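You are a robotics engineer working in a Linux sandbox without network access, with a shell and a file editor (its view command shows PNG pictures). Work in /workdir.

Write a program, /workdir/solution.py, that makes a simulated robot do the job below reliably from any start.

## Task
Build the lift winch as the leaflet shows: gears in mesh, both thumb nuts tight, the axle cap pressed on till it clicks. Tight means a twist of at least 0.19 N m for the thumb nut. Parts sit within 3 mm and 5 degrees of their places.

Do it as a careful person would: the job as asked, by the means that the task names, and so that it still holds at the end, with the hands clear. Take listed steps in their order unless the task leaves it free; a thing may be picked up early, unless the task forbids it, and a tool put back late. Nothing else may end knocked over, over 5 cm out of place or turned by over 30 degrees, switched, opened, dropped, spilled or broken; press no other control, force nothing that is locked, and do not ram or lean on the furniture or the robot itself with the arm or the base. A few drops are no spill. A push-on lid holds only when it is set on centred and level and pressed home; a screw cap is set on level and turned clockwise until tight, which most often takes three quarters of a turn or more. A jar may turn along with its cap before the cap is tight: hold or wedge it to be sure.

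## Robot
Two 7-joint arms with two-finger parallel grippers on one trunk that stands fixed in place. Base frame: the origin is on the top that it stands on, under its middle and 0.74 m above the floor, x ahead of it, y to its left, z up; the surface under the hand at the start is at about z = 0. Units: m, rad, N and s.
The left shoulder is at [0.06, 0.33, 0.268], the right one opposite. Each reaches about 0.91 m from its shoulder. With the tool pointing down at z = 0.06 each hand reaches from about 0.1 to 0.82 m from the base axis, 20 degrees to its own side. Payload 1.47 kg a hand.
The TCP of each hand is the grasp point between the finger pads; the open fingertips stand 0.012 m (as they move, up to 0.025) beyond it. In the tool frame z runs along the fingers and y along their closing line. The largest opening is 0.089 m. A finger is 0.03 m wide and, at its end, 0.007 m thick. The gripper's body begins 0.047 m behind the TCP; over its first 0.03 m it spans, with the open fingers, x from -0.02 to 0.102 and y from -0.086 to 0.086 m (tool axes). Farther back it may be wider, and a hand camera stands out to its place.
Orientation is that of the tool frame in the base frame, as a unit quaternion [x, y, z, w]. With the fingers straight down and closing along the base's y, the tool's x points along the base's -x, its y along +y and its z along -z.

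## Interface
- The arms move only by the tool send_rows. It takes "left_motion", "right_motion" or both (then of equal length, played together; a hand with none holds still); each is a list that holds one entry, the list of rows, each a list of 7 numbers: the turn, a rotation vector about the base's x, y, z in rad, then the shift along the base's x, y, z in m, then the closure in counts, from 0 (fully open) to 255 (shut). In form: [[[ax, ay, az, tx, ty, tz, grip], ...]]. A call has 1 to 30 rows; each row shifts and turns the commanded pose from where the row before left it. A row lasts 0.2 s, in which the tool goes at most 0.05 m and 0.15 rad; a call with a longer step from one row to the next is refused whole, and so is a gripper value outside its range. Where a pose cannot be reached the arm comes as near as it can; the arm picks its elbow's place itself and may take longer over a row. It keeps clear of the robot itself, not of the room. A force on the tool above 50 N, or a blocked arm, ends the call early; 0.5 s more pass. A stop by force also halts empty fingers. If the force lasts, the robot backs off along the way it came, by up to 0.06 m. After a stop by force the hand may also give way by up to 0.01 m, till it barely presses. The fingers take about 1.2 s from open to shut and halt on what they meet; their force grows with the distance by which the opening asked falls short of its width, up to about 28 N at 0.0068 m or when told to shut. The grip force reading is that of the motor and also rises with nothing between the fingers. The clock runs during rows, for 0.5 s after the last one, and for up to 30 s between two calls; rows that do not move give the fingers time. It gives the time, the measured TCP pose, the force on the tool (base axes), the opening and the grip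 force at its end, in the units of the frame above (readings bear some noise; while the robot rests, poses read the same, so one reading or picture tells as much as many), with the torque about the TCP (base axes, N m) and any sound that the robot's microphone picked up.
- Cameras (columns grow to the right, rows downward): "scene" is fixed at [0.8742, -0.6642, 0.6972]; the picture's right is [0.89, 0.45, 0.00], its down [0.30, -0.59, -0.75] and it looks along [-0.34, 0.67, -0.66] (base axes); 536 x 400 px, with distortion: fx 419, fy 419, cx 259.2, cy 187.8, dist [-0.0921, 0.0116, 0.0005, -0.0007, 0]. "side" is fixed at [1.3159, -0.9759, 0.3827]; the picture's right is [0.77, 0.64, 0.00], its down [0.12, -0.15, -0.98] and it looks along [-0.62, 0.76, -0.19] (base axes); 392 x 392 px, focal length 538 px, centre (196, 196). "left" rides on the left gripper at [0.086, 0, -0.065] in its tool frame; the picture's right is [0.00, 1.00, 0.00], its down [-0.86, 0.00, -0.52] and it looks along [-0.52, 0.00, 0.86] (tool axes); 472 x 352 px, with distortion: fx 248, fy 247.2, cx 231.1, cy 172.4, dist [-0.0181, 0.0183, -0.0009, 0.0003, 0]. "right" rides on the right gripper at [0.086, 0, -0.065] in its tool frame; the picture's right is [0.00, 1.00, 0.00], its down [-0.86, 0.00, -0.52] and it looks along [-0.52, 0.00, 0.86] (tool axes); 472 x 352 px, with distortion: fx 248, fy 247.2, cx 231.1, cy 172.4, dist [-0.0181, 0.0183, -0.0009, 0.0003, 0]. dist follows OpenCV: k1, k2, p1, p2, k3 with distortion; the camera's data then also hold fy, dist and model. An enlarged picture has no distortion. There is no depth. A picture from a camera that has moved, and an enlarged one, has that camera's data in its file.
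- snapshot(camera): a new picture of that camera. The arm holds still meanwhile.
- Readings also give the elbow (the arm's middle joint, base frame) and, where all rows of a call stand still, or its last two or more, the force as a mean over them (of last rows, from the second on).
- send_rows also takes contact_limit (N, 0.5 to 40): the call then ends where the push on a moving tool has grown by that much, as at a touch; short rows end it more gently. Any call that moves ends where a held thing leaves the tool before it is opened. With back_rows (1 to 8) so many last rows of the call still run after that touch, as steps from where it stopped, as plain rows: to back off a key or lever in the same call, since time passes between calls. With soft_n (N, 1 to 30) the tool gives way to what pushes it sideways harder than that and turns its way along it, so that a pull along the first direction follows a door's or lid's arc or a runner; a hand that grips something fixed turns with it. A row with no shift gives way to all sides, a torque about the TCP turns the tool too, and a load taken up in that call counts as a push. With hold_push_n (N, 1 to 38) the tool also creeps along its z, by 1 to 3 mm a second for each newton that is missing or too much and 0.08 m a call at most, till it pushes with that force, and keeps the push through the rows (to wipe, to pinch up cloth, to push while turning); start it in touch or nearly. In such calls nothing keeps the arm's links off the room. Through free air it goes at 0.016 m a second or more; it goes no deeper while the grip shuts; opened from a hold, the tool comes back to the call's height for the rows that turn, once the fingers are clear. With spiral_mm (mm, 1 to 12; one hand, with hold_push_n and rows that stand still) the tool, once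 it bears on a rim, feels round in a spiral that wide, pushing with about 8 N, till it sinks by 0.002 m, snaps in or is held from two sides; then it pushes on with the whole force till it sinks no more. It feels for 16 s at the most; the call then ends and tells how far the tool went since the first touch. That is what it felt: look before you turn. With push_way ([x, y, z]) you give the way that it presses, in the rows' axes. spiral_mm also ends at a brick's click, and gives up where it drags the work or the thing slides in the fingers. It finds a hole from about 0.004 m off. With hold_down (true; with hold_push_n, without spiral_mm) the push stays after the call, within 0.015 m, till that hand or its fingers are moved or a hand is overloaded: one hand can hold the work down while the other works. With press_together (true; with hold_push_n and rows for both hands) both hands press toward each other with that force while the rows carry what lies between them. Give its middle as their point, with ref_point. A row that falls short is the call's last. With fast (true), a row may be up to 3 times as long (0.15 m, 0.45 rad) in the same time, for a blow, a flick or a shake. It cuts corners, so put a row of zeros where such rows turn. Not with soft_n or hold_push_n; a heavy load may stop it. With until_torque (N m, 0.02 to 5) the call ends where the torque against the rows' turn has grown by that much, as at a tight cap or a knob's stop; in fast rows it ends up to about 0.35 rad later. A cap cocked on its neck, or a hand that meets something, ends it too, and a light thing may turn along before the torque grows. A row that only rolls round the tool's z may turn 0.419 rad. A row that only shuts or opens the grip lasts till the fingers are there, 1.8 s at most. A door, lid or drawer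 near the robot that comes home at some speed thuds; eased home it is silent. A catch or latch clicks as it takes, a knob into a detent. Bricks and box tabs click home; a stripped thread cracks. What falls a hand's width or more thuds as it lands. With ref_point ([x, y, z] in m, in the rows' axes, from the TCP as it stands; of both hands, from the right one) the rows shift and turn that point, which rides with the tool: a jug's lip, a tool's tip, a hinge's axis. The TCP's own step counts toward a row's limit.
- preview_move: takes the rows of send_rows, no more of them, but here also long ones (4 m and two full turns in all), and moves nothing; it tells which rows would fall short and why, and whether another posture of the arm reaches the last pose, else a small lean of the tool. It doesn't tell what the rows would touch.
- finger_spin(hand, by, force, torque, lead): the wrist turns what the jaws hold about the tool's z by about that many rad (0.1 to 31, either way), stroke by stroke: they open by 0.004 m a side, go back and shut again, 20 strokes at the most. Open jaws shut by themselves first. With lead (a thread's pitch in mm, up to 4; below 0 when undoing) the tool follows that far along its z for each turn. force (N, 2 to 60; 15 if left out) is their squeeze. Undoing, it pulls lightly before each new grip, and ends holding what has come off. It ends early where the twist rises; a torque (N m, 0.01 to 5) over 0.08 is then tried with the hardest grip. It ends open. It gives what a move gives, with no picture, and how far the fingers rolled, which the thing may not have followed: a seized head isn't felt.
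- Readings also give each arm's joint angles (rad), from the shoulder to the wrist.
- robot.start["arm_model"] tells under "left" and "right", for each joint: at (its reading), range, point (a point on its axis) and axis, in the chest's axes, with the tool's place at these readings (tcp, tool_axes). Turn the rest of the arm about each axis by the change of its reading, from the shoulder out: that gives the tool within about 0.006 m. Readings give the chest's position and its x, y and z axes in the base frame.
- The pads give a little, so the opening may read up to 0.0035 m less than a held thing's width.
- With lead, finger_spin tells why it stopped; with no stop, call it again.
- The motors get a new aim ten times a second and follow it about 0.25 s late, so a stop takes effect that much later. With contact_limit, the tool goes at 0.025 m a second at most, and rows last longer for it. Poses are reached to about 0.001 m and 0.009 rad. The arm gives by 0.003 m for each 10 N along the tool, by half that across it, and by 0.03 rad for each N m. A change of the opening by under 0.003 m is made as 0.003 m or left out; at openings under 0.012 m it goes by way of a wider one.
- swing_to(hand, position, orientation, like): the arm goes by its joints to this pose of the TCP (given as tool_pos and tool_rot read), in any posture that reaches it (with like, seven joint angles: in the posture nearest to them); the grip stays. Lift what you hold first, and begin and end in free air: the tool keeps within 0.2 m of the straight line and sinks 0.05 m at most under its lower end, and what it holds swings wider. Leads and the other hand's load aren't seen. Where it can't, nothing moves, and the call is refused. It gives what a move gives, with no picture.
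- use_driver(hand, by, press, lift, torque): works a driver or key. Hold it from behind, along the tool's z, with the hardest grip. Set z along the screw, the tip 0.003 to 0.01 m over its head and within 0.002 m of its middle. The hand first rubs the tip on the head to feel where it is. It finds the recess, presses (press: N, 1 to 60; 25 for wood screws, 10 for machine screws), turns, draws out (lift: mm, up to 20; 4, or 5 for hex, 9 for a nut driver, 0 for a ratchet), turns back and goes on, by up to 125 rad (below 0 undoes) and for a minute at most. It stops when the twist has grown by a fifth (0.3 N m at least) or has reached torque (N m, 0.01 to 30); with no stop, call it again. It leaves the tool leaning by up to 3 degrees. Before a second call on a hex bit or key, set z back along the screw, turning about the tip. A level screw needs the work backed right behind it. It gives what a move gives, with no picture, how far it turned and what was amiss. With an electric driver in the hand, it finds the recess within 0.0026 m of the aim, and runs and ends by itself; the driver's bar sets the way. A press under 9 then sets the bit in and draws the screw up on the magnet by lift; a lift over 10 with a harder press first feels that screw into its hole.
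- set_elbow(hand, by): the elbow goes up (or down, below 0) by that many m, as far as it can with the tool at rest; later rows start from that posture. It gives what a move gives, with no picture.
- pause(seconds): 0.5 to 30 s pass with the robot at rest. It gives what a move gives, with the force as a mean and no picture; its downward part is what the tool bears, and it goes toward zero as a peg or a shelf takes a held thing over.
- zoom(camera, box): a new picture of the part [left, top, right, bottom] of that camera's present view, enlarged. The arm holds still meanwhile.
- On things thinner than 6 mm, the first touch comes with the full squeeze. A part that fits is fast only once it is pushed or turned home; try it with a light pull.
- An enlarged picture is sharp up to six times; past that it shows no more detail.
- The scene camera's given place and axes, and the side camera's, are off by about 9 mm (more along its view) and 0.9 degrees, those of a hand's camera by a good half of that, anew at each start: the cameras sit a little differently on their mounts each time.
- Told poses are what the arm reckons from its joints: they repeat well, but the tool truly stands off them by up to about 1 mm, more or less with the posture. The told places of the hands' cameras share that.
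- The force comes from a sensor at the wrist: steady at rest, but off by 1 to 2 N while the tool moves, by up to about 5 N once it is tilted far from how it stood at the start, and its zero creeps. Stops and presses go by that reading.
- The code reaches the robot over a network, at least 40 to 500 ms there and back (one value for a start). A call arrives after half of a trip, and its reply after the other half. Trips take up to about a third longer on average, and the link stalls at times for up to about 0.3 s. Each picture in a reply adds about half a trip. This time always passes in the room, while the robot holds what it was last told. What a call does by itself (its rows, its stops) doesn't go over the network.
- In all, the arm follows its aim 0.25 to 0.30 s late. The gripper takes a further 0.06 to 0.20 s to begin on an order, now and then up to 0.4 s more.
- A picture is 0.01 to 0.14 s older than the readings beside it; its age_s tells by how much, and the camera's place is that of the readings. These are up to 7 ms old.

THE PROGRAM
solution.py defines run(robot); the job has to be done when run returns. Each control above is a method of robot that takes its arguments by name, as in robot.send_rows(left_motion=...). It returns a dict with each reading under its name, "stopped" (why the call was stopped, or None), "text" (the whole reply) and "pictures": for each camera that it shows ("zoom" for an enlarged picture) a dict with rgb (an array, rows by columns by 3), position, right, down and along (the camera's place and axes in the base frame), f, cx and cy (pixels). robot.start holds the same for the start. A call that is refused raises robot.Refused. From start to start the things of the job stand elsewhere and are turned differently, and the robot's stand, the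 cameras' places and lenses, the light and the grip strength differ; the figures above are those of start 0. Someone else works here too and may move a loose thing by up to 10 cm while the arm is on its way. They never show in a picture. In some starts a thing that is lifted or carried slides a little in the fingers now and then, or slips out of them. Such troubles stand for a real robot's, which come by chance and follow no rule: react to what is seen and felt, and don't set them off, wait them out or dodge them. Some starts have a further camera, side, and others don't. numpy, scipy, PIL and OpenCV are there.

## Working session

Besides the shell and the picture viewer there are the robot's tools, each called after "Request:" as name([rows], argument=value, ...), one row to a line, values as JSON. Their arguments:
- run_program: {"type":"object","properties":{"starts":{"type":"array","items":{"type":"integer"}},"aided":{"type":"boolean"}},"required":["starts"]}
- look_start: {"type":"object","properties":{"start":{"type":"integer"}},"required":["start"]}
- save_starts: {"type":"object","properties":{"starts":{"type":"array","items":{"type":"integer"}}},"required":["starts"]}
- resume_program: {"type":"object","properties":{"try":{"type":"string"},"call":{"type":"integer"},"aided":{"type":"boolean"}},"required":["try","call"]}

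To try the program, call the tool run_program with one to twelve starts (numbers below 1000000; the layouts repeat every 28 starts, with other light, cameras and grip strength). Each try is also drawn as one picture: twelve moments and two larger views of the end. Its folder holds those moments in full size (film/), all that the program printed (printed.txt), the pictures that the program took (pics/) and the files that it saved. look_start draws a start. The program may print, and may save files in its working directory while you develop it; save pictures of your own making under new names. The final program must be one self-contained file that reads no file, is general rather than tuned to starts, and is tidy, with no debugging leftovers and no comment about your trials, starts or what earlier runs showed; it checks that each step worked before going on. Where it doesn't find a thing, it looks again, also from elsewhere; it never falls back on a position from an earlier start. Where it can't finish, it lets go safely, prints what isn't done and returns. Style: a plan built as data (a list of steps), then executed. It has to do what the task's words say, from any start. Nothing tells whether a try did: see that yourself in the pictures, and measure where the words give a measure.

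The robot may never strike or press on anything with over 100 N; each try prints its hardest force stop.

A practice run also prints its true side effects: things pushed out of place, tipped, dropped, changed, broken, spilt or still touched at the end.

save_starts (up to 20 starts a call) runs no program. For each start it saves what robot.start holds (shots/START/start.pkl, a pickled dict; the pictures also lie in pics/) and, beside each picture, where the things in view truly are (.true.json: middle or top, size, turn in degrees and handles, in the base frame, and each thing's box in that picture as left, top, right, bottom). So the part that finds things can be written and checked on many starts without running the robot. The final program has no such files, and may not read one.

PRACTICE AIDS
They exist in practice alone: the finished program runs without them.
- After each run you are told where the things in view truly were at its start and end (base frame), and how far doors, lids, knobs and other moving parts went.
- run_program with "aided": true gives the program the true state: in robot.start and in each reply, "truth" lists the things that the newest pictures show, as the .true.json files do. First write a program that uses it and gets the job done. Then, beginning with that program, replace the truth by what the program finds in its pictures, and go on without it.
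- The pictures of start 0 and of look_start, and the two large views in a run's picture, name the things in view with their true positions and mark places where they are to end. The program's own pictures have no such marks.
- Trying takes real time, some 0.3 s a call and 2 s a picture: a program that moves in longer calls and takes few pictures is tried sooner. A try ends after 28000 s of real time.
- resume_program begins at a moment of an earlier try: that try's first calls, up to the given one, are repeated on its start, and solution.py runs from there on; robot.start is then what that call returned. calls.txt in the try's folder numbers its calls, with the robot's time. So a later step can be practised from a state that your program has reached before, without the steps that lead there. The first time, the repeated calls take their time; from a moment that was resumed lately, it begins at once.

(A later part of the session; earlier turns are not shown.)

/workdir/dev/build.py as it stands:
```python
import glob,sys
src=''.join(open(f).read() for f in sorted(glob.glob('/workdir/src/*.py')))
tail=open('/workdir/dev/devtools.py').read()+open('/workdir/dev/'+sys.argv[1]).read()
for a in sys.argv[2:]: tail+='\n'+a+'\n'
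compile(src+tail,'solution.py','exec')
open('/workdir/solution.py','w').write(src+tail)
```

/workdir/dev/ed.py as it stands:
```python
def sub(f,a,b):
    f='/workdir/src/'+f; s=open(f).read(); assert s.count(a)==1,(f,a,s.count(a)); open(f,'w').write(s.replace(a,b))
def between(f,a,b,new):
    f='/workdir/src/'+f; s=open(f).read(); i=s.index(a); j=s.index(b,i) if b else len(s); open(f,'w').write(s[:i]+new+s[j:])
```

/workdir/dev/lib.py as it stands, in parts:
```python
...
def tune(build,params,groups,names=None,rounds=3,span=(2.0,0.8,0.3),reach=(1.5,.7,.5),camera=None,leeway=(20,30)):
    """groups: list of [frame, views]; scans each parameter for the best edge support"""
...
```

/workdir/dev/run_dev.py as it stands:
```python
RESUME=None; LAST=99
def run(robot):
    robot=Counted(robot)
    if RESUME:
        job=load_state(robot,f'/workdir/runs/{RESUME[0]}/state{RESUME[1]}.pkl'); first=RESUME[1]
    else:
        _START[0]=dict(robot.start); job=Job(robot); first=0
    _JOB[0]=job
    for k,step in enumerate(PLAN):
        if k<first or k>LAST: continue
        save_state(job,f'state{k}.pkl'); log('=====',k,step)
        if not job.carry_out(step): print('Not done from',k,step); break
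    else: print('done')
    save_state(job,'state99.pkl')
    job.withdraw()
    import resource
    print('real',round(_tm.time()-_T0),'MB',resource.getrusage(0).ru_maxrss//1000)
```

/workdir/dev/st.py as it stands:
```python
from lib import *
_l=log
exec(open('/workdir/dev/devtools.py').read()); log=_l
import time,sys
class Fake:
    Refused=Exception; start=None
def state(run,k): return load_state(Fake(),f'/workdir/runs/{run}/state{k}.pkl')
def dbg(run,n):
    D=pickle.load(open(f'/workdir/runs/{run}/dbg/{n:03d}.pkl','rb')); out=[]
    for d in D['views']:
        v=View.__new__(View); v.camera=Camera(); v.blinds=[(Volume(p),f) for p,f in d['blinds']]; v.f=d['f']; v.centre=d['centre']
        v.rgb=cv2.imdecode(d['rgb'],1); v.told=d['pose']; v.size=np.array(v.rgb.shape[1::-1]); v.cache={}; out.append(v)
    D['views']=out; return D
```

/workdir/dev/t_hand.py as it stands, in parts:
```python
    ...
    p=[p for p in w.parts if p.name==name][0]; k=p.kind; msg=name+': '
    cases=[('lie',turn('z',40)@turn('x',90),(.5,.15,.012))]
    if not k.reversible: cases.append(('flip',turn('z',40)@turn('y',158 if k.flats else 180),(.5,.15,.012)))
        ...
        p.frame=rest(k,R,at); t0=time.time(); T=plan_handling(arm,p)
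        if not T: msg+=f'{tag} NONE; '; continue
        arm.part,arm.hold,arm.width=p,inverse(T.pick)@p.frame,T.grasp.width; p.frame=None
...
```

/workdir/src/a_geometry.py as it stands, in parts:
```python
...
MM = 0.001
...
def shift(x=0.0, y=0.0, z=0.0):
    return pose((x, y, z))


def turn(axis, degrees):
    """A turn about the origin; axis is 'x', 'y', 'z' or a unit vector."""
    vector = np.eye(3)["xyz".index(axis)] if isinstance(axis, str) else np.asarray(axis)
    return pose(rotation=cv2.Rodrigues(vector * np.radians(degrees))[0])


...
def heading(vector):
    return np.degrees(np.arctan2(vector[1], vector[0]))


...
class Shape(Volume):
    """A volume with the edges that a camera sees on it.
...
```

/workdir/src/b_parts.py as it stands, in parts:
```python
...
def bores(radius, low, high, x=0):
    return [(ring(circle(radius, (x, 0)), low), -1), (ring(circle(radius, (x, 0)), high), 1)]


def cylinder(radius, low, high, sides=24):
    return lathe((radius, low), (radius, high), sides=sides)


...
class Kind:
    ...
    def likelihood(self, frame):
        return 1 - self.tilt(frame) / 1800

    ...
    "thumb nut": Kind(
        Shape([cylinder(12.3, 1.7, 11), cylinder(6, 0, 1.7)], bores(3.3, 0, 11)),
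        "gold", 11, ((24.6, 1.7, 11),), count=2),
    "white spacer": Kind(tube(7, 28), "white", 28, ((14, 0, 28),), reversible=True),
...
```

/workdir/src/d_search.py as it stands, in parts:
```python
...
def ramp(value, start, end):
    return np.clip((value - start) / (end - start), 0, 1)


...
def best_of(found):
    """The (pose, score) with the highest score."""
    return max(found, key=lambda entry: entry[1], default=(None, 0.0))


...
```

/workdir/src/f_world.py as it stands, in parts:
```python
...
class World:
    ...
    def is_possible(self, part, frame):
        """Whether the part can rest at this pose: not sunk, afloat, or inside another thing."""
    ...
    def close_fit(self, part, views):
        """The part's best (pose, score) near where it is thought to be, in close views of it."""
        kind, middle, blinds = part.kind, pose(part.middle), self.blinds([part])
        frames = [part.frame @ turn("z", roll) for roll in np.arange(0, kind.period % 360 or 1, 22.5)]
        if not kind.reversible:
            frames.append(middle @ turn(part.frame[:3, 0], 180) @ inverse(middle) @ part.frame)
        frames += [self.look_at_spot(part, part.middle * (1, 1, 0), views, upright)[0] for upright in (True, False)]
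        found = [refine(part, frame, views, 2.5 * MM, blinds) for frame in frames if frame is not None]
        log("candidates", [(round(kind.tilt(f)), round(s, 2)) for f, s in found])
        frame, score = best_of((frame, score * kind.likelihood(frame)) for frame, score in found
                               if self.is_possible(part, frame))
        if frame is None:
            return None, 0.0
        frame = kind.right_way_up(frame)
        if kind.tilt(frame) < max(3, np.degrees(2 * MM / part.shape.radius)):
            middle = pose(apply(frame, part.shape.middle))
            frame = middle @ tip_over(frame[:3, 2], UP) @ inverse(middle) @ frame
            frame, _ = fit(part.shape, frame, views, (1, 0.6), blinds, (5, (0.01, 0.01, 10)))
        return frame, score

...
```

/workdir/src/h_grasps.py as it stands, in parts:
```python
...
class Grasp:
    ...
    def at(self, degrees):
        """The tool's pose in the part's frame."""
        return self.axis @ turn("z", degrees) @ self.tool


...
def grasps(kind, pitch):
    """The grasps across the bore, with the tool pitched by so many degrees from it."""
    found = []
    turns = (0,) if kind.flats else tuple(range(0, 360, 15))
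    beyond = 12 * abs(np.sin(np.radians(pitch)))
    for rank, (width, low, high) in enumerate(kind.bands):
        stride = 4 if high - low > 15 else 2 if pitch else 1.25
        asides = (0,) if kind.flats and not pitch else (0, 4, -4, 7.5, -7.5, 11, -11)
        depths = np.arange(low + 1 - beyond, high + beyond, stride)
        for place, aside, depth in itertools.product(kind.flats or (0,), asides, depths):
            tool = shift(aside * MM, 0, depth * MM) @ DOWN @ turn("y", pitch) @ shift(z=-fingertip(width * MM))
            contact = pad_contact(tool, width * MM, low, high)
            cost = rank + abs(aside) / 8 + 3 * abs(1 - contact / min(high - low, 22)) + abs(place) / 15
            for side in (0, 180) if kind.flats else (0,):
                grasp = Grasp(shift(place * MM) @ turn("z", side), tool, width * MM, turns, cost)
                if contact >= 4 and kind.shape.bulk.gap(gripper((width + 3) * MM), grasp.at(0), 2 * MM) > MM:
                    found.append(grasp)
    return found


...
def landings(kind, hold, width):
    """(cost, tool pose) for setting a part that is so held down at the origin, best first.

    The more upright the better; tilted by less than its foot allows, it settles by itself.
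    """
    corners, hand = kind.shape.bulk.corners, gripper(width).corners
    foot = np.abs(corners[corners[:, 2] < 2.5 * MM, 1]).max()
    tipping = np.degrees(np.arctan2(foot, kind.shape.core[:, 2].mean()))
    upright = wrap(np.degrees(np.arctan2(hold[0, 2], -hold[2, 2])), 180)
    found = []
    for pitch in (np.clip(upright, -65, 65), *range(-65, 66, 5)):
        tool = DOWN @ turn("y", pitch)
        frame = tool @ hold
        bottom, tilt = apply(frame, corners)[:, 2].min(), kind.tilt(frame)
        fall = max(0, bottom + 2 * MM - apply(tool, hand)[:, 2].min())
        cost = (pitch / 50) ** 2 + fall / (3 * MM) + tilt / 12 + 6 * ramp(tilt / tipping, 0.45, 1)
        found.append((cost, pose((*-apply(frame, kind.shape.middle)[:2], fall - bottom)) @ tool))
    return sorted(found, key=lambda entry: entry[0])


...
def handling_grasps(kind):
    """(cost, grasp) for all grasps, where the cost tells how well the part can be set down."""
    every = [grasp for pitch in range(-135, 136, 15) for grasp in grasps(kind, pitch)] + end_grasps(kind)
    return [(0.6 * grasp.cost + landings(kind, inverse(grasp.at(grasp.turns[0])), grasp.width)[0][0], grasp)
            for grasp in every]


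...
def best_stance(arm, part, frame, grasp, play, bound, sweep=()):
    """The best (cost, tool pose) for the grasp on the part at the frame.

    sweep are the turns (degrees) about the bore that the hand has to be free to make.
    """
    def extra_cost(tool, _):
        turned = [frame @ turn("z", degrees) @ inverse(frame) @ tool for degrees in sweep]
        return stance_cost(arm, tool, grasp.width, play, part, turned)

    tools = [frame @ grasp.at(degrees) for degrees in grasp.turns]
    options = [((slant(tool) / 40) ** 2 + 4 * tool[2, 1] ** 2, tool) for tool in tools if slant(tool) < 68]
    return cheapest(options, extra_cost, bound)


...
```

View /workdir/pics/m.png

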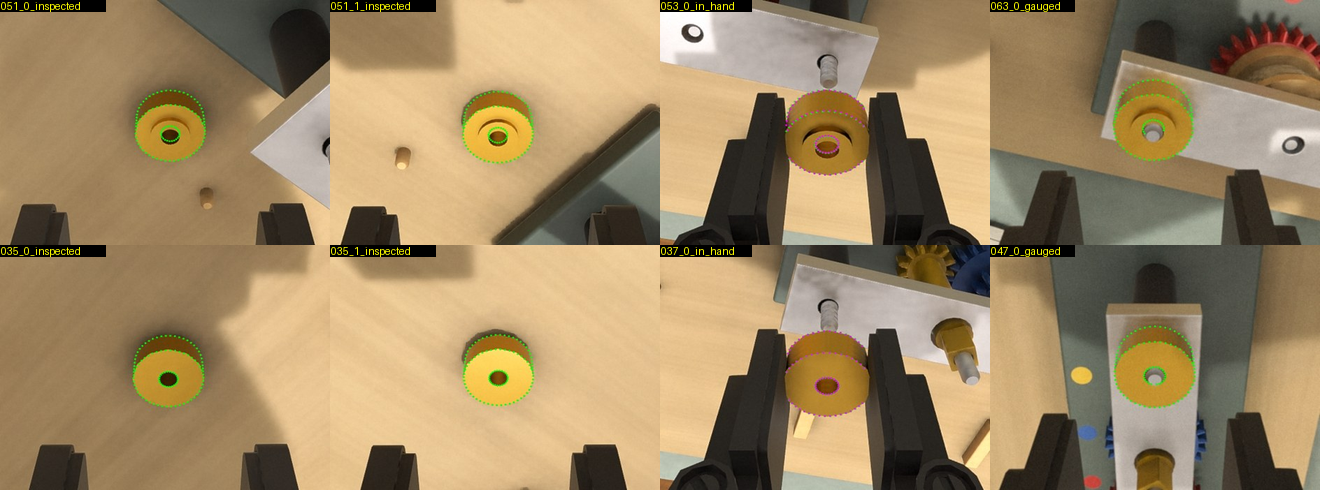

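```bash
cd /workdir; cat > /tmp/e.py <<'EOF'
import sys; sys.path.insert(0,'/workdir/dev')
from ed import *
sub('f_world.py','''        frame, score = best_of((frame, score * kind.likelihood(frame)) for frame, score in found
                               if self.is_possible(part, frame))''','''        frame, score = best_of(entry for entry in found if self.is_possible(part, entry[0]))''')
sub('h_grasps.py','''        stride = 4 if high - low > 15 else 2 if pitch else 1.25
        asides = (0,) if kind.flats and not pitch else (0, 4, -4, 7.5, -7.5, 11, -11)
''','''        stride = 4 if high - low > 15 else 1.25
        asides = range(-12, 13, 2) if pitch else (0,) if kind.flats else (0, 4, -4, 7.5, -7.5, 11, -11)
''')
sub('h_grasps.py','range(-135, 136, 15)','range(-165, 181, 15)')
sub('h_grasps.py','''        cost = (pitch / 50) ** 2 + fall / (3 * MM) + tilt / 12 + 6 * ramp(tilt / tipping, 0.45, 1)
''','''        topples, falls_back = ramp(tilt / tipping, 0.45, 1), ramp(tilt + tipping, 150, 180)
        cost = (pitch / 50) ** 2 + fall / (3 * MM) + tilt / 12 + 6 * topples + 12 * falls_back
''')
sub('h_grasps.py','''    tools = [frame @ grasp.at(degrees) for degrees in grasp.turns]
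''','''    up = (frame @ grasp.axis)[2, :3]
    level = heading(up) if len(grasp.turns) > 1 and abs(up[2]) < 0.99 else 0
    tools = [frame @ grasp.at(level + degrees) for degrees in grasp.turns]
''')
EOF
python /tmp/e.py; cd dev; cat > tmp.py <<'EOF'
from st import *
D=dbg('024_start8',51); E=dbg('024_start8',53)
F=D['items'][0]@shift(z=.0127)@turn('x',180)
G=E['items'][0]@shift(z=.0127)@turn('x',180)
b=lambda r,h,R,bore: Shape([cylinder(R,h,11),cylinder(r,0,h)],bores(bore,0,11))
tune(b,dict(r=6.5,h=1.7,R=12.3,bore=3.3),[[F,D['views']],[G,E['views']]],span=(1.2,.6,.3))
EOF
export OMP_NUM_THREADS=1 OPENBLAS_NUM_THREADS=1; python tmp.py; sed -i "s/turn('z',40)@turn('x',90)/turn('z',40)@turn('x',90)@turn('z',0 if k.flats else 7)/" t_hand.py; python t_hand.py | tail -n +3
```

```text
{'r': 7.1, 'h': 1.84, 'R': 12.3, 'bore': 3.3} 0.556
{'r': 7.1, 'h': 1.94, 'R': 12.32, 'bore': 3.27} 0.684
{'r': 7.07, 'h': 2.01, 'R': 12.32, 'bore': 3.26} 0.686
double gear: lie c3.7 w28 s30/60 tilt0 fall-0 6s; flip c15.9 w52 s45/65 tilt70 fall-0 2s; edge c3.8 w28 s15/65 tilt10 fall0 1s; 
drum gear: lie c3.2 w52 s30/40 tilt20 fall0 5s; flip c16.2 w52 s45/65 tilt70 fall0 2s; edge c4.4 w52 s15/60 tilt15 fall0 1s; 
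drive pinion: lie c2.8 w14 s30/60 tilt0 fall0 4s; flip c15.2 w14 s45/65 tilt70 fall0 1s; edge c12.6 w14 s15/65 tilt25 fall0 1s; 
string drum: lie c2.7 w40 s30/50 tilt10 fall0 4s; flip c15.9 w40 s45/65 tilt70 fall0 1s; edge c4.6 w40 s30/55 tilt5 fall0 1s; 
winch crank: lie c7.0 w43 s15/60 tilt15 fall3 29s; flip c13.6 w20 s38/65 tilt55 fall-0 1s; flip2 c7.9 w20 s43/65 tilt25 fall0 0s; edge NONE; 
top plate: lie NONE; 
black pillar: lie c6.1 w18 s60/30 tilt0 fall-0 7s; edge c15.8 w51 s0/0 tilt90 fall-0 3s; 
thumb nut: lie c17.3 w11 s0/0 tilt90 fall-0 7s; flip c22.7 w25 s30/65 tilt85 fall13 2s; edge NONE; 
white spacer: lie c11.5 w14 s0/65 tilt25 fall0 5s; edge NONE; 
brass collar: lie c15.7 w12 s0/0 tilt90 fall-0 9s; edge NONE; 
axle cap: lie c15.2 w14 s0/0 tilt90 fall0 8s; flip c18.1 w16 s15/60 tilt105 fall0 3s; edge NONE; 
```

```bash
cd /workdir; sed -i 's/Shape(\[cylinder(12.3, 1.7, 11), cylinder(6, 0, 1.7)\]/Shape([cylinder(12.3, 2, 11), cylinder(7, 0, 2)]/; s/((24.6, 1.7, 11),)/((24.6, 2, 11),)/' src/b_parts.py; cd dev; sed -i "s/if not T: msg+=/if not T: p.frame=None; msg+=/" t_hand.py;  export OMP_NUM_THREADS=1 OPENBLAS_NUM_THREADS=1; python t_hand.py "black pillar" "thumb nut" "white spacer" "brass collar" "axle cap" | tail -n +3
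```

```text
black pillar: lie c3.9 w18 s30/60 tilt0 fall-0 7s; edge c15.8 w51 s0/0 tilt90 fall-0 3s; 
thumb nut: lie c4.1 w25 s0/60 tilt30 fall0 5s; flip c22.9 w25 s30/65 tilt85 fall13 2s; edge c17.2 w11 s0/0 tilt90 fall-0 2s; 
white spacer: lie c5.1 w14 s30/50 tilt10 fall0 4s; edge c16.5 w28 s0/0 tilt90 fall0 2s; 
brass collar: lie c4.6 w16 s0/65 tilt25 fall0 6s; edge c16.0 w12 s0/0 tilt90 fall0 3s; 
axle cap: lie c5.8 w16 s0/65 tilt25 fall0 6s; flip c18.1 w16 s15/60 tilt105 fall0 4s; edge c16.0 w14 s0/0 tilt90 fall0 2s; 
```

```bash
cd /workdir; sed -i 's/^RESUME=None; LAST=99/RESUME=None; LAST=99; SKIP=()/; s/if k<first or k>LAST: continue/if k<first or k>LAST or k in SKIP: continue/' dev/run_dev.py; python dev/build.py run_dev.py "SKIP=(14,16)" "Job.ATTEMPTS=5"
```

```text
(no output)
```

Request:
run_program(starts=[2,9])

```text
start 2: the program ran to its end; ended at 1425 s after 753 calls; force stops 0; side effects: none; picture: runs/027_start2/film.png
truly, at the start (base frame, m): winch base middle [0.465, -0.07, 0.061], turned 90.0 degrees; double gear middle [0.339, -0.331, 0.011], turned -149.0 degrees; drive pinion middle [0.36, -0.173, 0.037], turned 119.0 degrees; brass collar middle [0.651, -0.006, 0.018], turned -120.0 degrees; drum gear middle [0.429, -0.283, 0.021], turned 145.0 degrees; string drum middle [0.555, -0.415, 0.021], turned 107.0 degrees; white spacer middle [0.618, 0.163, 0.026], turned 74.0 degrees; black pillar middle [0.411, 0.11, 0.038], turned -178.0 degrees; black pillar middle [0.449, 0.29, 0.008], turned 177.0 degrees; top plate middle [0.6, -0.07, 0.025], turned 90.0 degrees; winch crank middle [0.579, -0.296, 0.029], turned 90.0 degrees; thumb nut middle [0.557, 0.095, 0.018], turned 90.0 degrees; thumb nut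 middle [0.505, 0.173, 0.018], turned -31.0 degrees; axle cap middle [0.494, 0.063, 0.019], turned 62.0 degrees; winch project board middle [0.525, -0.07, 0.011], turned 90.0 degrees; winch leaflet middle [0.209, -0.062, 0.133], turned 90.0 degrees
truly, at the end (base frame, m): winch base middle [0.465, -0.07, 0.061], turned 90.0 degrees; double gear middle [0.466, -0.07, 0.037], turned -167.0 degrees; drive pinion middle [0.465, -0.106, 0.063], turned 88.0 degrees; brass collar middle [0.465, -0.033, 0.032], turned 157.0 degrees; drum gear middle [0.465, -0.033, 0.047], turned -78.0 degrees; string drum middle [0.465, -0.034, 0.062], turned 102.0 degrees; white spacer middle [0.466, -0.07, 0.062], turned -154.0 degrees; black pillar middle [0.466, -0.155, 0.052], turned 124.0 degrees; black pillar middle [0.466, 0.015, 0.052], turned 2.0 degrees; top plate middle [0.466, -0.07, 0.081], turned 90.0 degrees; winch crank middle [0.478, -0.107, 0.104], turned -2.0 degrees; thumb nut middle [0.466, -0.155, 0.096], turned 157.0 degrees; thumb nut middle [0.465, 0.015, 0.096], turned 45.0 degrees; axle cap middle [0.465, -0.106, 0.107], turned 9.0 degrees; orange t-shirt middle [0.18, -0.544, 0.039], its own corners (two of the hem, then the upper outer ends) [[0.185, -0.463, 0.006], [0.203, -0.539, 0.005], [0.082, -0.56, 0.005], [0.253, -0.483, 0.007]], the middle of its top edge [0.128, -0.636, 0.006], 17% lying open; wash tub middle [0.17, -0.535, 0.043], turned 90.0 degrees
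fit: drive pinion (yellow): the drive pinion slipped out of the fingers
fit: drive pinion (yellow): the drive pinion slipped out of the fingers
fit: drive pinion (yellow): the drive pinion slipped out of the fingers
fit: white spacer (blue): the white spacer slipped out of the fingers
done
real 1851 MB 602

start 9: the program ran to its end; ended at 848 s after 544 calls; force stops 0; side effects: none; picture: runs/027_start9/film.png
truly, at the start (base frame, m): winch base middle [0.44, -0.11, 0.061], turned -123.0 degrees; double gear middle [0.45, -0.277, 0.023], turned 147.0 degrees; drive pinion middle [0.472, -0.358, 0.049], turned -129.0 degrees; brass collar middle [0.682, -0.155, 0.007], turned 89.0 degrees; drum gear middle [0.354, -0.331, 0.015], turned -58.0 degrees; string drum middle [0.549, -0.423, 0.014], turned -123.0 degrees; white spacer middle [0.443, 0.282, 0.014], turned -41.0 degrees; black pillar middle [0.476, 0.074, 0.038], turned 60.0 degrees; black pillar middle [0.378, 0.202, 0.038], turned 4.0 degrees; top plate middle [0.6, -0.07, 0.025], turned 90.0 degrees; winch crank middle [0.655, -0.274, 0.029], turned -120.0 degrees; thumb nut middle [0.688, -0.055, 0.006], turned -148.0 degrees; thumb nut middle [0.367, 0.159, 0.011], turned -156.0 degrees; axle cap middle [0.612, 0.07, 0.019], turned 78.0 degrees; winch project board middle [0.525, -0.07, 0.011], turned 90.0 degrees; winch leaflet middle [0.198, -0.047, 0.133], turned 80.0 degrees
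truly, at the end (base frame, m): winch base middle [0.44, -0.11, 0.061], turned -123.0 degrees; double gear middle [0.44, -0.11, 0.037], turned 151.0 degrees; drive pinion middle [0.46, -0.079, 0.063], turned -35.0 degrees; brass collar middle [0.421, -0.141, 0.032], turned 36.0 degrees; drum gear middle [0.42, -0.14, 0.047], turned 7.0 degrees; string drum middle [0.42, -0.14, 0.062], turned -168.0 degrees; white spacer middle [0.44, -0.11, 0.062], turned -97.0 degrees; black pillar middle [0.486, -0.038, 0.052], turned -45.0 degrees; black pillar middle [0.394, -0.181, 0.052], turned 150.0 degrees; top plate middle [0.441, -0.109, 0.081], turned -123.0 degrees; winch crank middle [0.449, -0.072, 0.104], turned 145.0 degrees; thumb nut middle [0.486, -0.038, 0.096], turned 80.0 degrees; thumb nut middle [0.394, -0.181, 0.096], turned -100.0 degrees; axle cap middle [0.46, -0.079, 0.107], turned 138.0 degrees; orange t-shirt middle [0.18, -0.544, 0.039], its own corners (two of the hem, then the upper outer ends) [[0.185, -0.463, 0.006], [0.203, -0.539, 0.005], [0.082, -0.56, 0.005], [0.253, -0.483, 0.007]], the middle of its top edge [0.128, -0.636, 0.006], 17% lying open; wash tub middle [0.17, -0.535, 0.043], turned 90.0 degrees
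fit: top plate (front stud, yellow, blue, red, back stud): the top plate is not where it was seen
done
real 1247 MB 575
```

```bash
cd /workdir; dev/lg 027_start2 150 | grep -v -E "candidates|kept|fixture|last look|gripped| base |=====|gauged|reached" | sed -n '8,200p' | grep -v -E "search .* True 0\.[4-9]" | cut -c1-140
```

```text
100s c78 search drive pinion True 0.325 [361.6 -173.1 0.4 -0.2 -0.2 27.7]
100s c78 search string drum True 0.305 [558.7 -416.4 3.0 6.8 -4.5 0.8]
100s c78 search black pillar True 0.1183 [447.8 274.4 -1.9 0.8 2.6 0.4]
100s c78 search thumb nut True 0.3952 [553.7 97.4 9.5 -0.1 0.1 -1.8]
100s c78 search thumb nut True 0.3518 [501.0 174.8 9.7 -0.3 0.1 -2.9]
100s c78 search brass collar True 0.319 [651.8 -5.5 11.9 -1.3 1.1 3.0]
100s c78 search drive pinion False 0.3039 [361.5 -173.2 0.3 -0.1 -0.1 27.9]
100s c78 search string drum False 0.551 [556.7 -409.1 5.6 18.6 16.3 -82.3]
100s c78 search black pillar False 0.4971 [450.4 315.2 8.5 75.8 60.0 -63.2]
100s c78 search thumb nut False 0.4224 [505.6 173.1 12.6 2.1 0.7 -119.5]
100s c78 search brass collar False 0.3586 [652.9 -4.9 12.9 7.4 -1.2 -155.5]
100s c78 surveyed #3
138s c83 inspected double gear right 0.6592 [339.3 -330.7 -0.2 0 0 -12.6] [338.8 -331.7 -1.7 -0.5 0.3 0.1] #4
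138s c83 plan double gear right 1.117 0.0276 [0 0 38.2 0 180.0 0] [339.3 -330.7 38.1 -157.8 86.7 0] [466.1 -70.2 24.9 -0.1 0 -44.9]
162s c95 in hand 0.6105 [-0.6 -0.9 0.3 0 0.4 -0.1] 0.6142 [-1.2 -0.9 1.0 0 0.1 -0.1] #6
168s c99 touch [-0.1 0 0 0 0 0] [0 0.2 46.8 0.3 0 0.3] 60.83 [0.2 0.4 0.2]
171s c100 lowered 0 6 [0.5 -0.5 14.0 0.1 -0.3 -134.7] [-0.3  0.5  1.3]
185s c108 inspected brass collar right 0.8072 [650.5 -5.2 10.5 0 0 -151.9] [652.9 -4.9 12.9 7.4 -1.2 -155.5] #10
185s c108 plan brass collar right 3.034 0.016 [-7.5 0 30.3 0 180.0 0] [643.3 -3.0 40.8 -26.4 -178.1 0] [464.7 -32.8 24.7 0 0.1 135.5]
215s c120 in hand 0.7904 [0 0 0.5 0 -0.6 0] 0.7965 [-0.4 0 1.1 0 -1.0 0] #12
221s c124 touch [-0.1 0 0 0 0 0] [0.3 -0.2 47.5 0 0.2 -0.1] 61.45 [0.2 0.4 0.2]
224s c125 lowered 0 6 [36.6 -0.1 13.5 -0.1 0.2 44.9] [0.4 0.4 1.1]
234s c133 inspected drive pinion right 0.7074 [359.7 -172.7 -0.6 0 0 28.4] [361.5 -173.2 0.3 -0.1 -0.1 27.9] #16
234s c133 plan drive pinion right 0.5742 0.014 [0 0 62.5 0 180.0 0] [359.7 -172.7 61.9 154.6 -92.1 0] [464.6 -106.5 24.5 0 0.1 135.5]
254s c142 HEARD thud send_rows
254s c142 TROUBLE the drive pinion slipped out of the fingers
303s c186 search drive pinion True 0.1244 [293.6 -182.5 1.0 -2.7 -0.9 -2.9]
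303s c186 search drive pinion False 0.2914 [345.3 -174.4 13.0 61.1 -30.6 -101.7]
303s c186 surveyed #18
338s c193 inspected drive pinion right 0.6112 [346.5 -173.2 10.6 54.8 -37.1 -88.8] [345.3 -174.4 13.0 61.1 -30.6 -101.7] #19
338s c193 plan drive pinion right 2.93 0.014 [-20.0 0 38.5 0 135.0 0] [324.0 -175.8 47.7 -177.6 -10.3 -21.7] None
371s c203 in hand 0.4113 [0.4 -0.3 0.1 0 -0.1 0] 0.4206 [0.6 0.2 -3.4 -0.1 7.7 0.9] #21
371s c203 landing [490.6 -327.3 51.5 -69.2 119.9 28.6] [501.0 -309.9 12.0 0 0 134.8]
381s c205 landed [0.7 -0.3 0.4 0 0.3 -0.2] [-0.6  0.5  1.5]
393s c211 inspected drive pinion right 0.7032 [499.9 -311.0 11.6 0 0 44.9] [501.1 -310.5 11.2 -0.1 0.3 135.0] #22
393s c211 plan drive pinion right 0.5012 0.014 [0 0 62.5 0 180.0 0] [499.9 -311.0 74.1 127.2 -127.4 0] [465.8 -106.9 24.7 -0.1 -0.1 -179.8]
415s c220 TROUBLE the drive pinion slipped out of the fingers
464s c264 search drive pinion True 0.1957 [546.0 -296.4 10.6 -8.1 -0.3 66.5]
464s c264 search winch crank True 0.2241 [578.9 -305.9 9.6 1.3 -0.7 90.1]
464s c264 search drive pinion False 0.3116 [577.7 -292.9 32.5 112.5 -36.9 -95.3]
464s c264 search winch crank False 0.2974 [578.9 -283.2 9.7 0.4 0.1 -89.7]
464s c264 surveyed #24
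513s c271 inspected drive pinion right 0.6289 [507.3 -297.7 24.8 -29.9 80.9 -25.8] [577.7 -292.9 32.5 112.5 -36.9 -95.3] #25
513s c271 plan drive pinion right 2.565 0.014 [18.1 0 39.4 0 -120.0 0] [544.9 -294.9 46.1 174.6 6.6 -39.2] None
537s c281 in hand 0.6553 [0.1 0.1 0 0 0 -0.4] 0.6542 [0 0.1 0.2 0 0 -0.4] #27
537s c281 landing [556.2 218.6 51.6 155.9 0 90.0] [575.0 218.3 12.1 -0.3 -0.1 -36.1]
548s c283 landed [-0.9 0.2 1.4 0.3 0.3 -0.2] [0.6 0.4 1.8]
562s c290 inspected drive pinion left 0.6202 [575.8 218.3 12.2 0 0 -34.5] [576.0 218.2 10.7 -0.3 -0.4 -35.7] #28
562s c290 plan drive pinion left 0.4112 0.014 [0 0 62.5 0 180.0 0] [575.8 218.3 74.7 -122.2 132.1 0] [462.9 -105.7 24.7 0 0.1 105.5]
583s c300 HEARD thud swing_to
583s c300 TROUBLE the drive pinion slipped out of the fingers
633s c344 search drive pinion True 0.07187 [540.3 -13.5 10.9 -0.9 2.5 18.2]
633s c344 search winch crank True 0.3967 [579.2 -306.3 9.6 0.4 -0.5 90.2]
633s c344 search drive pinion False 0.3633 [526.2 -17.2 24.9 -11.6 77.7 -7.6]
633s c344 surveyed #30
659s c350 inspected drive pinion right 0.6009 [527.0 -17.0 24.4 -12.9 78.5 -8.7] [526.2 -17.2 24.9 -11.6 77.7 -7.6] #31
659s c350 plan drive pinion right 2.336 0.014 [18.1 0 39.4 0 -120.0 0] [562.3 -14.5 49.4 176.6 6.4 -30.3] None
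684s c360 in hand 0.6052 [0.8 -0.3 -0.2 0 -0.9 -0.3] 0.5474 [1.1 -0.3 0.4 0 0.7 -0.4] #33
684s c360 landing [509.9 -294.0 50.5 61.4 -106.3 36.1] [500.8 -310.1 12.0 -0.2 0.2 -134.4]
697s c363 landed [1.5 0.6 -1.1 0.1 -0.3 -0.2] [1.  0.2 2. ]
709s c369 inspected drive pinion right 0.6922 [501.8 -308.0 11.5 0 0 -49.0] [500.5 -309.4 13.8 0 0.6 -134.3] #34
709s c369 plan drive pinion right 0.5012 0.014 [0 0 62.5 0 180.0 0] [501.8 -308.0 74.0 104.6 -146.5 0] [463.0 -105.7 24.6 0 0.1 105.4]
736s c381 in hand 0.5101 [-1.0 -0.1 0.3 0 0.2 1.4] 0.5 [-2.1 -0.1 0.9 0 -1.1 1.6] #36
741s c385 touch [-0.1 0.1 0 0 0 0] [-0.2 0 73.4 -0.4 -0.2 0.1] 87.45 [0.3 0.9 0.9]
745s c386 lowered 0 6 [-36.7 0.1 22.8 -0.4 -0.2 15.1] [0.5 0.4 0.8]
750s c389 lowered 15 6 [-36.6 0 13.5 -0.3 -0.3 30.2] [0.4 0.2 1.5]
760s c397 inspected drum gear right 0.6747 [428.9 -282.4 11.3 0 0 146.5] [428.5 -282.8 10.1 0.1 0.8 56.4] #40
760s c397 plan drum gear right 1.539 0.0516 [0 0 27.3 0 180.0 0] [428.9 -282.4 38.6 -153.1 94.7 0] [463.5 -33.0 36.8 -0.1 0 -74.4]
786s c409 in hand 0.6457 [-0.8 -0.2 0.6 0 0.2 1.9] 0.6613 [-0.9 -0.2 0.8 0.1 -0.1 1.6] #42
791s c413 touch [0.1 0 0 0 0 0] [0.1 -0.1 35.6 0 -0.2 0] 61.55 [0.6 0.4 1. ]
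794s c414 lowered 0 6 [36.2 0.2 25.6 -0.3 0 -165.0] [0.1 0.2 1.6]
805s c422 inspected string drum right 0.6237 [555.3 -409.1 7.0 18.4 17.4 -82.7] [556.7 -409.1 5.8 18.7 16.0 -81.1] #46
805s c422 plan string drum right 1.475 0.04 [0 0 29.4 0 180.0 0] [555.6 -420.7 34.1 -112.9 -116.0 -23.1] [464.0 -33.4 46.7 -0.1 0 -99.9]
832s c435 in hand 0.6893 [0 -0.2 0.4 0 0.5 1.3] 0.6931 [-0.1 -0.2 0.4 -0.1 0.5 1.1] #48
838s c439 touch [0.1 0 0 0 0 0] [0.5 -0.3 17.0 -0.1 0 -0.1] 52.98 [0.8 0.8 0.5]
840s c440 lowered 0 6 [36.4 -0.3 44.2 0 -0.2 169.5] [0.6 0.4 1.6]
845s c443 lowered 15 6 [35.9 -0.1 36.0 -0.1 0.2 -175.5] [0.9 1.3 1.3]
860s c452 inspected white spacer left 0.7641 [618.1 163.2 12.6 0 0 8.2] [617.8 163.3 13.1 -0.7 0.1 -1.8] #52
860s c452 plan white spacer left 0.7235 0.014 [4.0 0 30.5 0 180.0 0] [614.3 164.6 43.1 -176.8 34.0 0] [464.3 -69.9 46.5 0 0.1 105.5]
882s c462 HEARD thud swing_to
882s c462 TROUBLE the white spacer slipped out of the fingers
931s c506 search white spacer True 0.2634 [598.9 121.2 10.1 -1.2 -1.7 2.1]
931s c506 search white spacer False 0.2845 [603.7 125.8 13.0 11.6 8.8 -101.5]
931s c506 surveyed #54
950s c511 inspected white spacer left 0.6902 [602.3 119.3 12.6 0 0 95.0] [603.7 125.8 13.0 11.6 8.8 -101.5] #55
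950s c511 plan white spacer left 0.7235 0.014 [4.0 0 30.5 0 180.0 0] [598.4 120.0 43.1 179.3 -15.7 0] [465.5 -70.2 46.6 0.1 0.1 179.6]
976s c523 in hand 0.6453 [-0.1 -0.4 0.3 0 0.2 0.1] 0.6462 [-0.3 -0.4 0.5 0 0.3 0] #57
982s c527 touch [0 0.1 0 0 0 0] [0.1 0 25.1 -0.3 0.1 0.2] 61.11 [-0.8 -0.2 -0.1]
984s c528 lowered 0 6 [0 -0.2 36.5 -0.3 -0.1 90.2] [-0.9 -0.1  0.4]
994s c536 inspected black pillar left 0.833 [410.9 109.9 12.2 0 0 -166.7] [411.3 109.5 12.0 -0.2 0.2 33.0] #61
994s c536 plan black pillar left 4.564e-06 0.018 [0 0 54.5 0 180.0 0] [410.9 109.9 66.7 111.7 141.1 0] [465.2 -155.2 25.9 0 0.1 135.3]
1017s c548 in hand 0.6664 [-0.3 -0.6 0.5 0 -0.1 0.8] 0.6742 [-0.8 -0.5 0.9 0 0.2 1.3] #63
1022s c552 touch [0 0.1 0 0 0 0] [-0.1 0 61.5 -0.1 0.2 -0.1] 75.51 [-1.3 -0.2  0.1]
1024s c553 lowered 0 6 [-85.5 -0.3 72.2 0 0.1 44.9] [-1.1 -0.5 -0.5]
1028s c554 lowered 0 9 [-85.4 -0.2 13.6 -0.1 0.1 44.9] [-0.9 -0.2  0.3]
1044s c564 inspected black pillar left 0.6782 [450.8 315.6 8.6 73.5 63.7 -67.0] [448.0 264.4 8.9 -81.2 44.9 41.2] #67
1044s c564 plan black pillar left 4.062 0.018 [24.1 0 43.4 0 -120.0 0] [448.9 272.3 32.7 -107.8 112.6 28.8] None
1072s c574 in hand 0.634 [0.2 -0.1 -0.2 0 -0.1 0.2] 0.6349 [0.3 -0.1 -0.3 0 -0.2 0.2] #69
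1072s c574 landing [401.6 -255.3 57.1 121.0 -69.9 63.0] [411.7 -272.3 12.8 3.1 4.4 -54.4]
1084s c577 landed [0.8 -0.7 -0.1 -0.1 0.2 -0.2] [-1.7 -0.1  0. ]
1099s c584 inspected black pillar right 0.8935 [411.9 -272.4 12.0 0 0 -86.3] [412.3 -272.4 13.6 2.7 4.4 -54.3] #70
1099s c584 plan black pillar right 0.27 0.018 [0 0 54.5 0 180.0 0] [411.9 -272.4 66.5 -40.9 -175.3 0] [463.6 15.0 25.7 -0.1 0.1 0.2]
1129s c597 in hand 0.6626 [0.2 -0.8 0.5 0 0 -1.0] 0.67 [-0.7 -0.8 1.2 0 0.4 -1.7] #72
1135s c601 touch [0 0.1 0 0 0 0] [0.3 -0.5 61.1 -0.2 -0.1 -0.3] 75.13 [0.4 0.2 1. ]
1139s c602 lowered 0 6 [84.8 -0.6 13.8 -0.1 -0.1 -90.3] [0.7 0.6 1.2]
1153s c610 inspected top plate right 0.8059 [599.5 -69.3 19.8 0 0 90.5] [600.9 -69.7 21.8 -0.8 -0.7 90.1] #76
1153s c610 plan top plate right 0.465 0.03 [0 0 26.1 0 180.0 0] [599.5 -69.3 45.9 127.9 -126.7 0] [465.6 -69.3 76.4 0 0.1 90.5]
1181s c622 in hand 0.7165 [0.6 -0.9 0 0 0 -0.4] 0.7207 [0.6 -0.9 0 0 0 -0.4] #78
1188s c626 touch [0 0 0 0 0 0] [0 -0.1 9.7 0.3 -0.2 0.2] 74.75 [ 0.7  0.4 -0.2]
1189s c627 lowered 0 6 [0.5 -0.9 68.8 0 -0.1 0] [0.5 0.  1.1]
1191s c628 lowered 0 9 [0.3 -0.4 64.6 -0.1 -0.5 -0.1] [0.5 0.4 1.6]
1207s c637 inspected thumb nut left 0.7107 [557.2 94.9 12.3 0 0 -178.5] [553.9 97.5 9.0 -0.2 -0.2 -2.6] #82
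1207s c637 plan thumb nut left 0.7426 0.0246 [0 0 28.3 0 180.0 0] [557.2 94.9 40.6 -174.4 44.4 0] [465.7 -154.3 90.6 -0.1 0 -104.5]
1232s c649 in hand 0.7072 [-0.8 -0.7 0 0 0.6 -0.2] 0.7065 [-0.8 -0.7 0 0 0.8 -0.1] #84
1237s c653 touch [0.1 0 0 0 0 0] [0.3 -0.2 -0.3 -0.3 0.1 -0.1] 79.28 [-1.4 -0.2  0.3]
1239s c654 lowered 0 6 [-85.3 0.3 79.3 -0.1 -0.3 164.9] [-1.2 -0.4  0.3]
1250s c662 inspected thumb nut left 0.7359 [505.0 173.2 12.1 0 0 -0.2] [505.2 172.7 12.1 -0.4 -2.0 -112.6] #88
1250s c662 plan thumb nut left 0.8348 0.0246 [0 0 28.3 0 180.0 0] [505.0 173.2 40.4 -173.8 46.9 0] [463.9 15.0 91.3 0 0.1 75.3]
1275s c674 in hand 0.7791 [-0.3 -0.4 0.3 0 0.4 0] 0.782 [-0.5 -0.4 0.5 0 0.2 0] #90
1281s c678 touch [-0.1 0 0 0 0 0] [-0.1 0.3 -0.6 0 0 0.2] 78.97 [-1.5 -0.5 -0.3]
1282s c679 lowered 0 6 [85.0 0.2 79.0 -0.2 0 -14.8] [-1.5 -0.2  0.3]
1299s c688 turn read 0.5804 [-35.6 0.3 13.6 0 0 126.0] #94
1306s c692 inspected winch crank right 0.6273 [579.0 -306.9 11.4 0 0 90.0] [579.1 -305.9 8.5 1.9 -0.4 90.2] #95
1306s c692 plan winch crank right 2.091 0.0196 [0 0 30.2 0 180.0 0] [579.1 -302.9 41.6 -127.3 -127.2 0] [465.3 -106.7 86.8 0 0.1 36.3]
1330s c704 in hand 0.5978 [-1.0 0 0.7 0 1.4 -0.8] 0.5995 [-1.0 0 0.8 0 1.4 -0.9] #97
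1336s c708 touch [0 0 0 0 0 0] [0 0.2 1.4 0 0 -0.1] 76.43 [0.6 0.1 0.6]
1338s c709 lowered 0 6 [-36.3 -0.2 74.8 0 0 -54.1] [0.3 0.1 1.3]
1356s c719 inspected axle cap left 0.6336 [494.1 63.1 12.2 0 0 -6.8] [494.9 62.9 12.3 -1.4 -1.5 -11.2] #101
1356s c719 plan axle cap left 1.127 0.016 [0 0 29.0 0 180.0 0] [494.1 63.1 41.2 -149.0 -100.9 0] [464.5 -105.6 101.0 -0.1 0 -59.5]
1378s c731 in hand 0.6075 [1.0 -0.3 0.1 0 -1.9 0.2] 0.314 [-0.2 -0.7 -10.8 -0.4 29.3 1.6] #103
1384s c735 touch [0 -0.1 0 0 0 0] [-0.1 0.1 -0.2 0.1 0 -0.2] 89.82 [-1.1  0.2  0.6]
1386s c736 lowered 0 6 [-36.7 -0.2 89.8 0.1 0.1 -150.3] [-1.6  0.2  0.4]
1406s c746 on cap [-0.1 0.3 -1.0 0 -0.1 0.2] [0.5 0.7 1.1]
1411s c747 pressed 15 [-0.8 0 -0.4 0 -0.3 0.2] [-5.8 -2.1 15.8]
1415s c748 HEARD snap send_rows
1415s c748 pressed 28 [-1.3 -0.2 0.7 0.2 -0.4 0.3] [-8.2 -6.  27.9]
```

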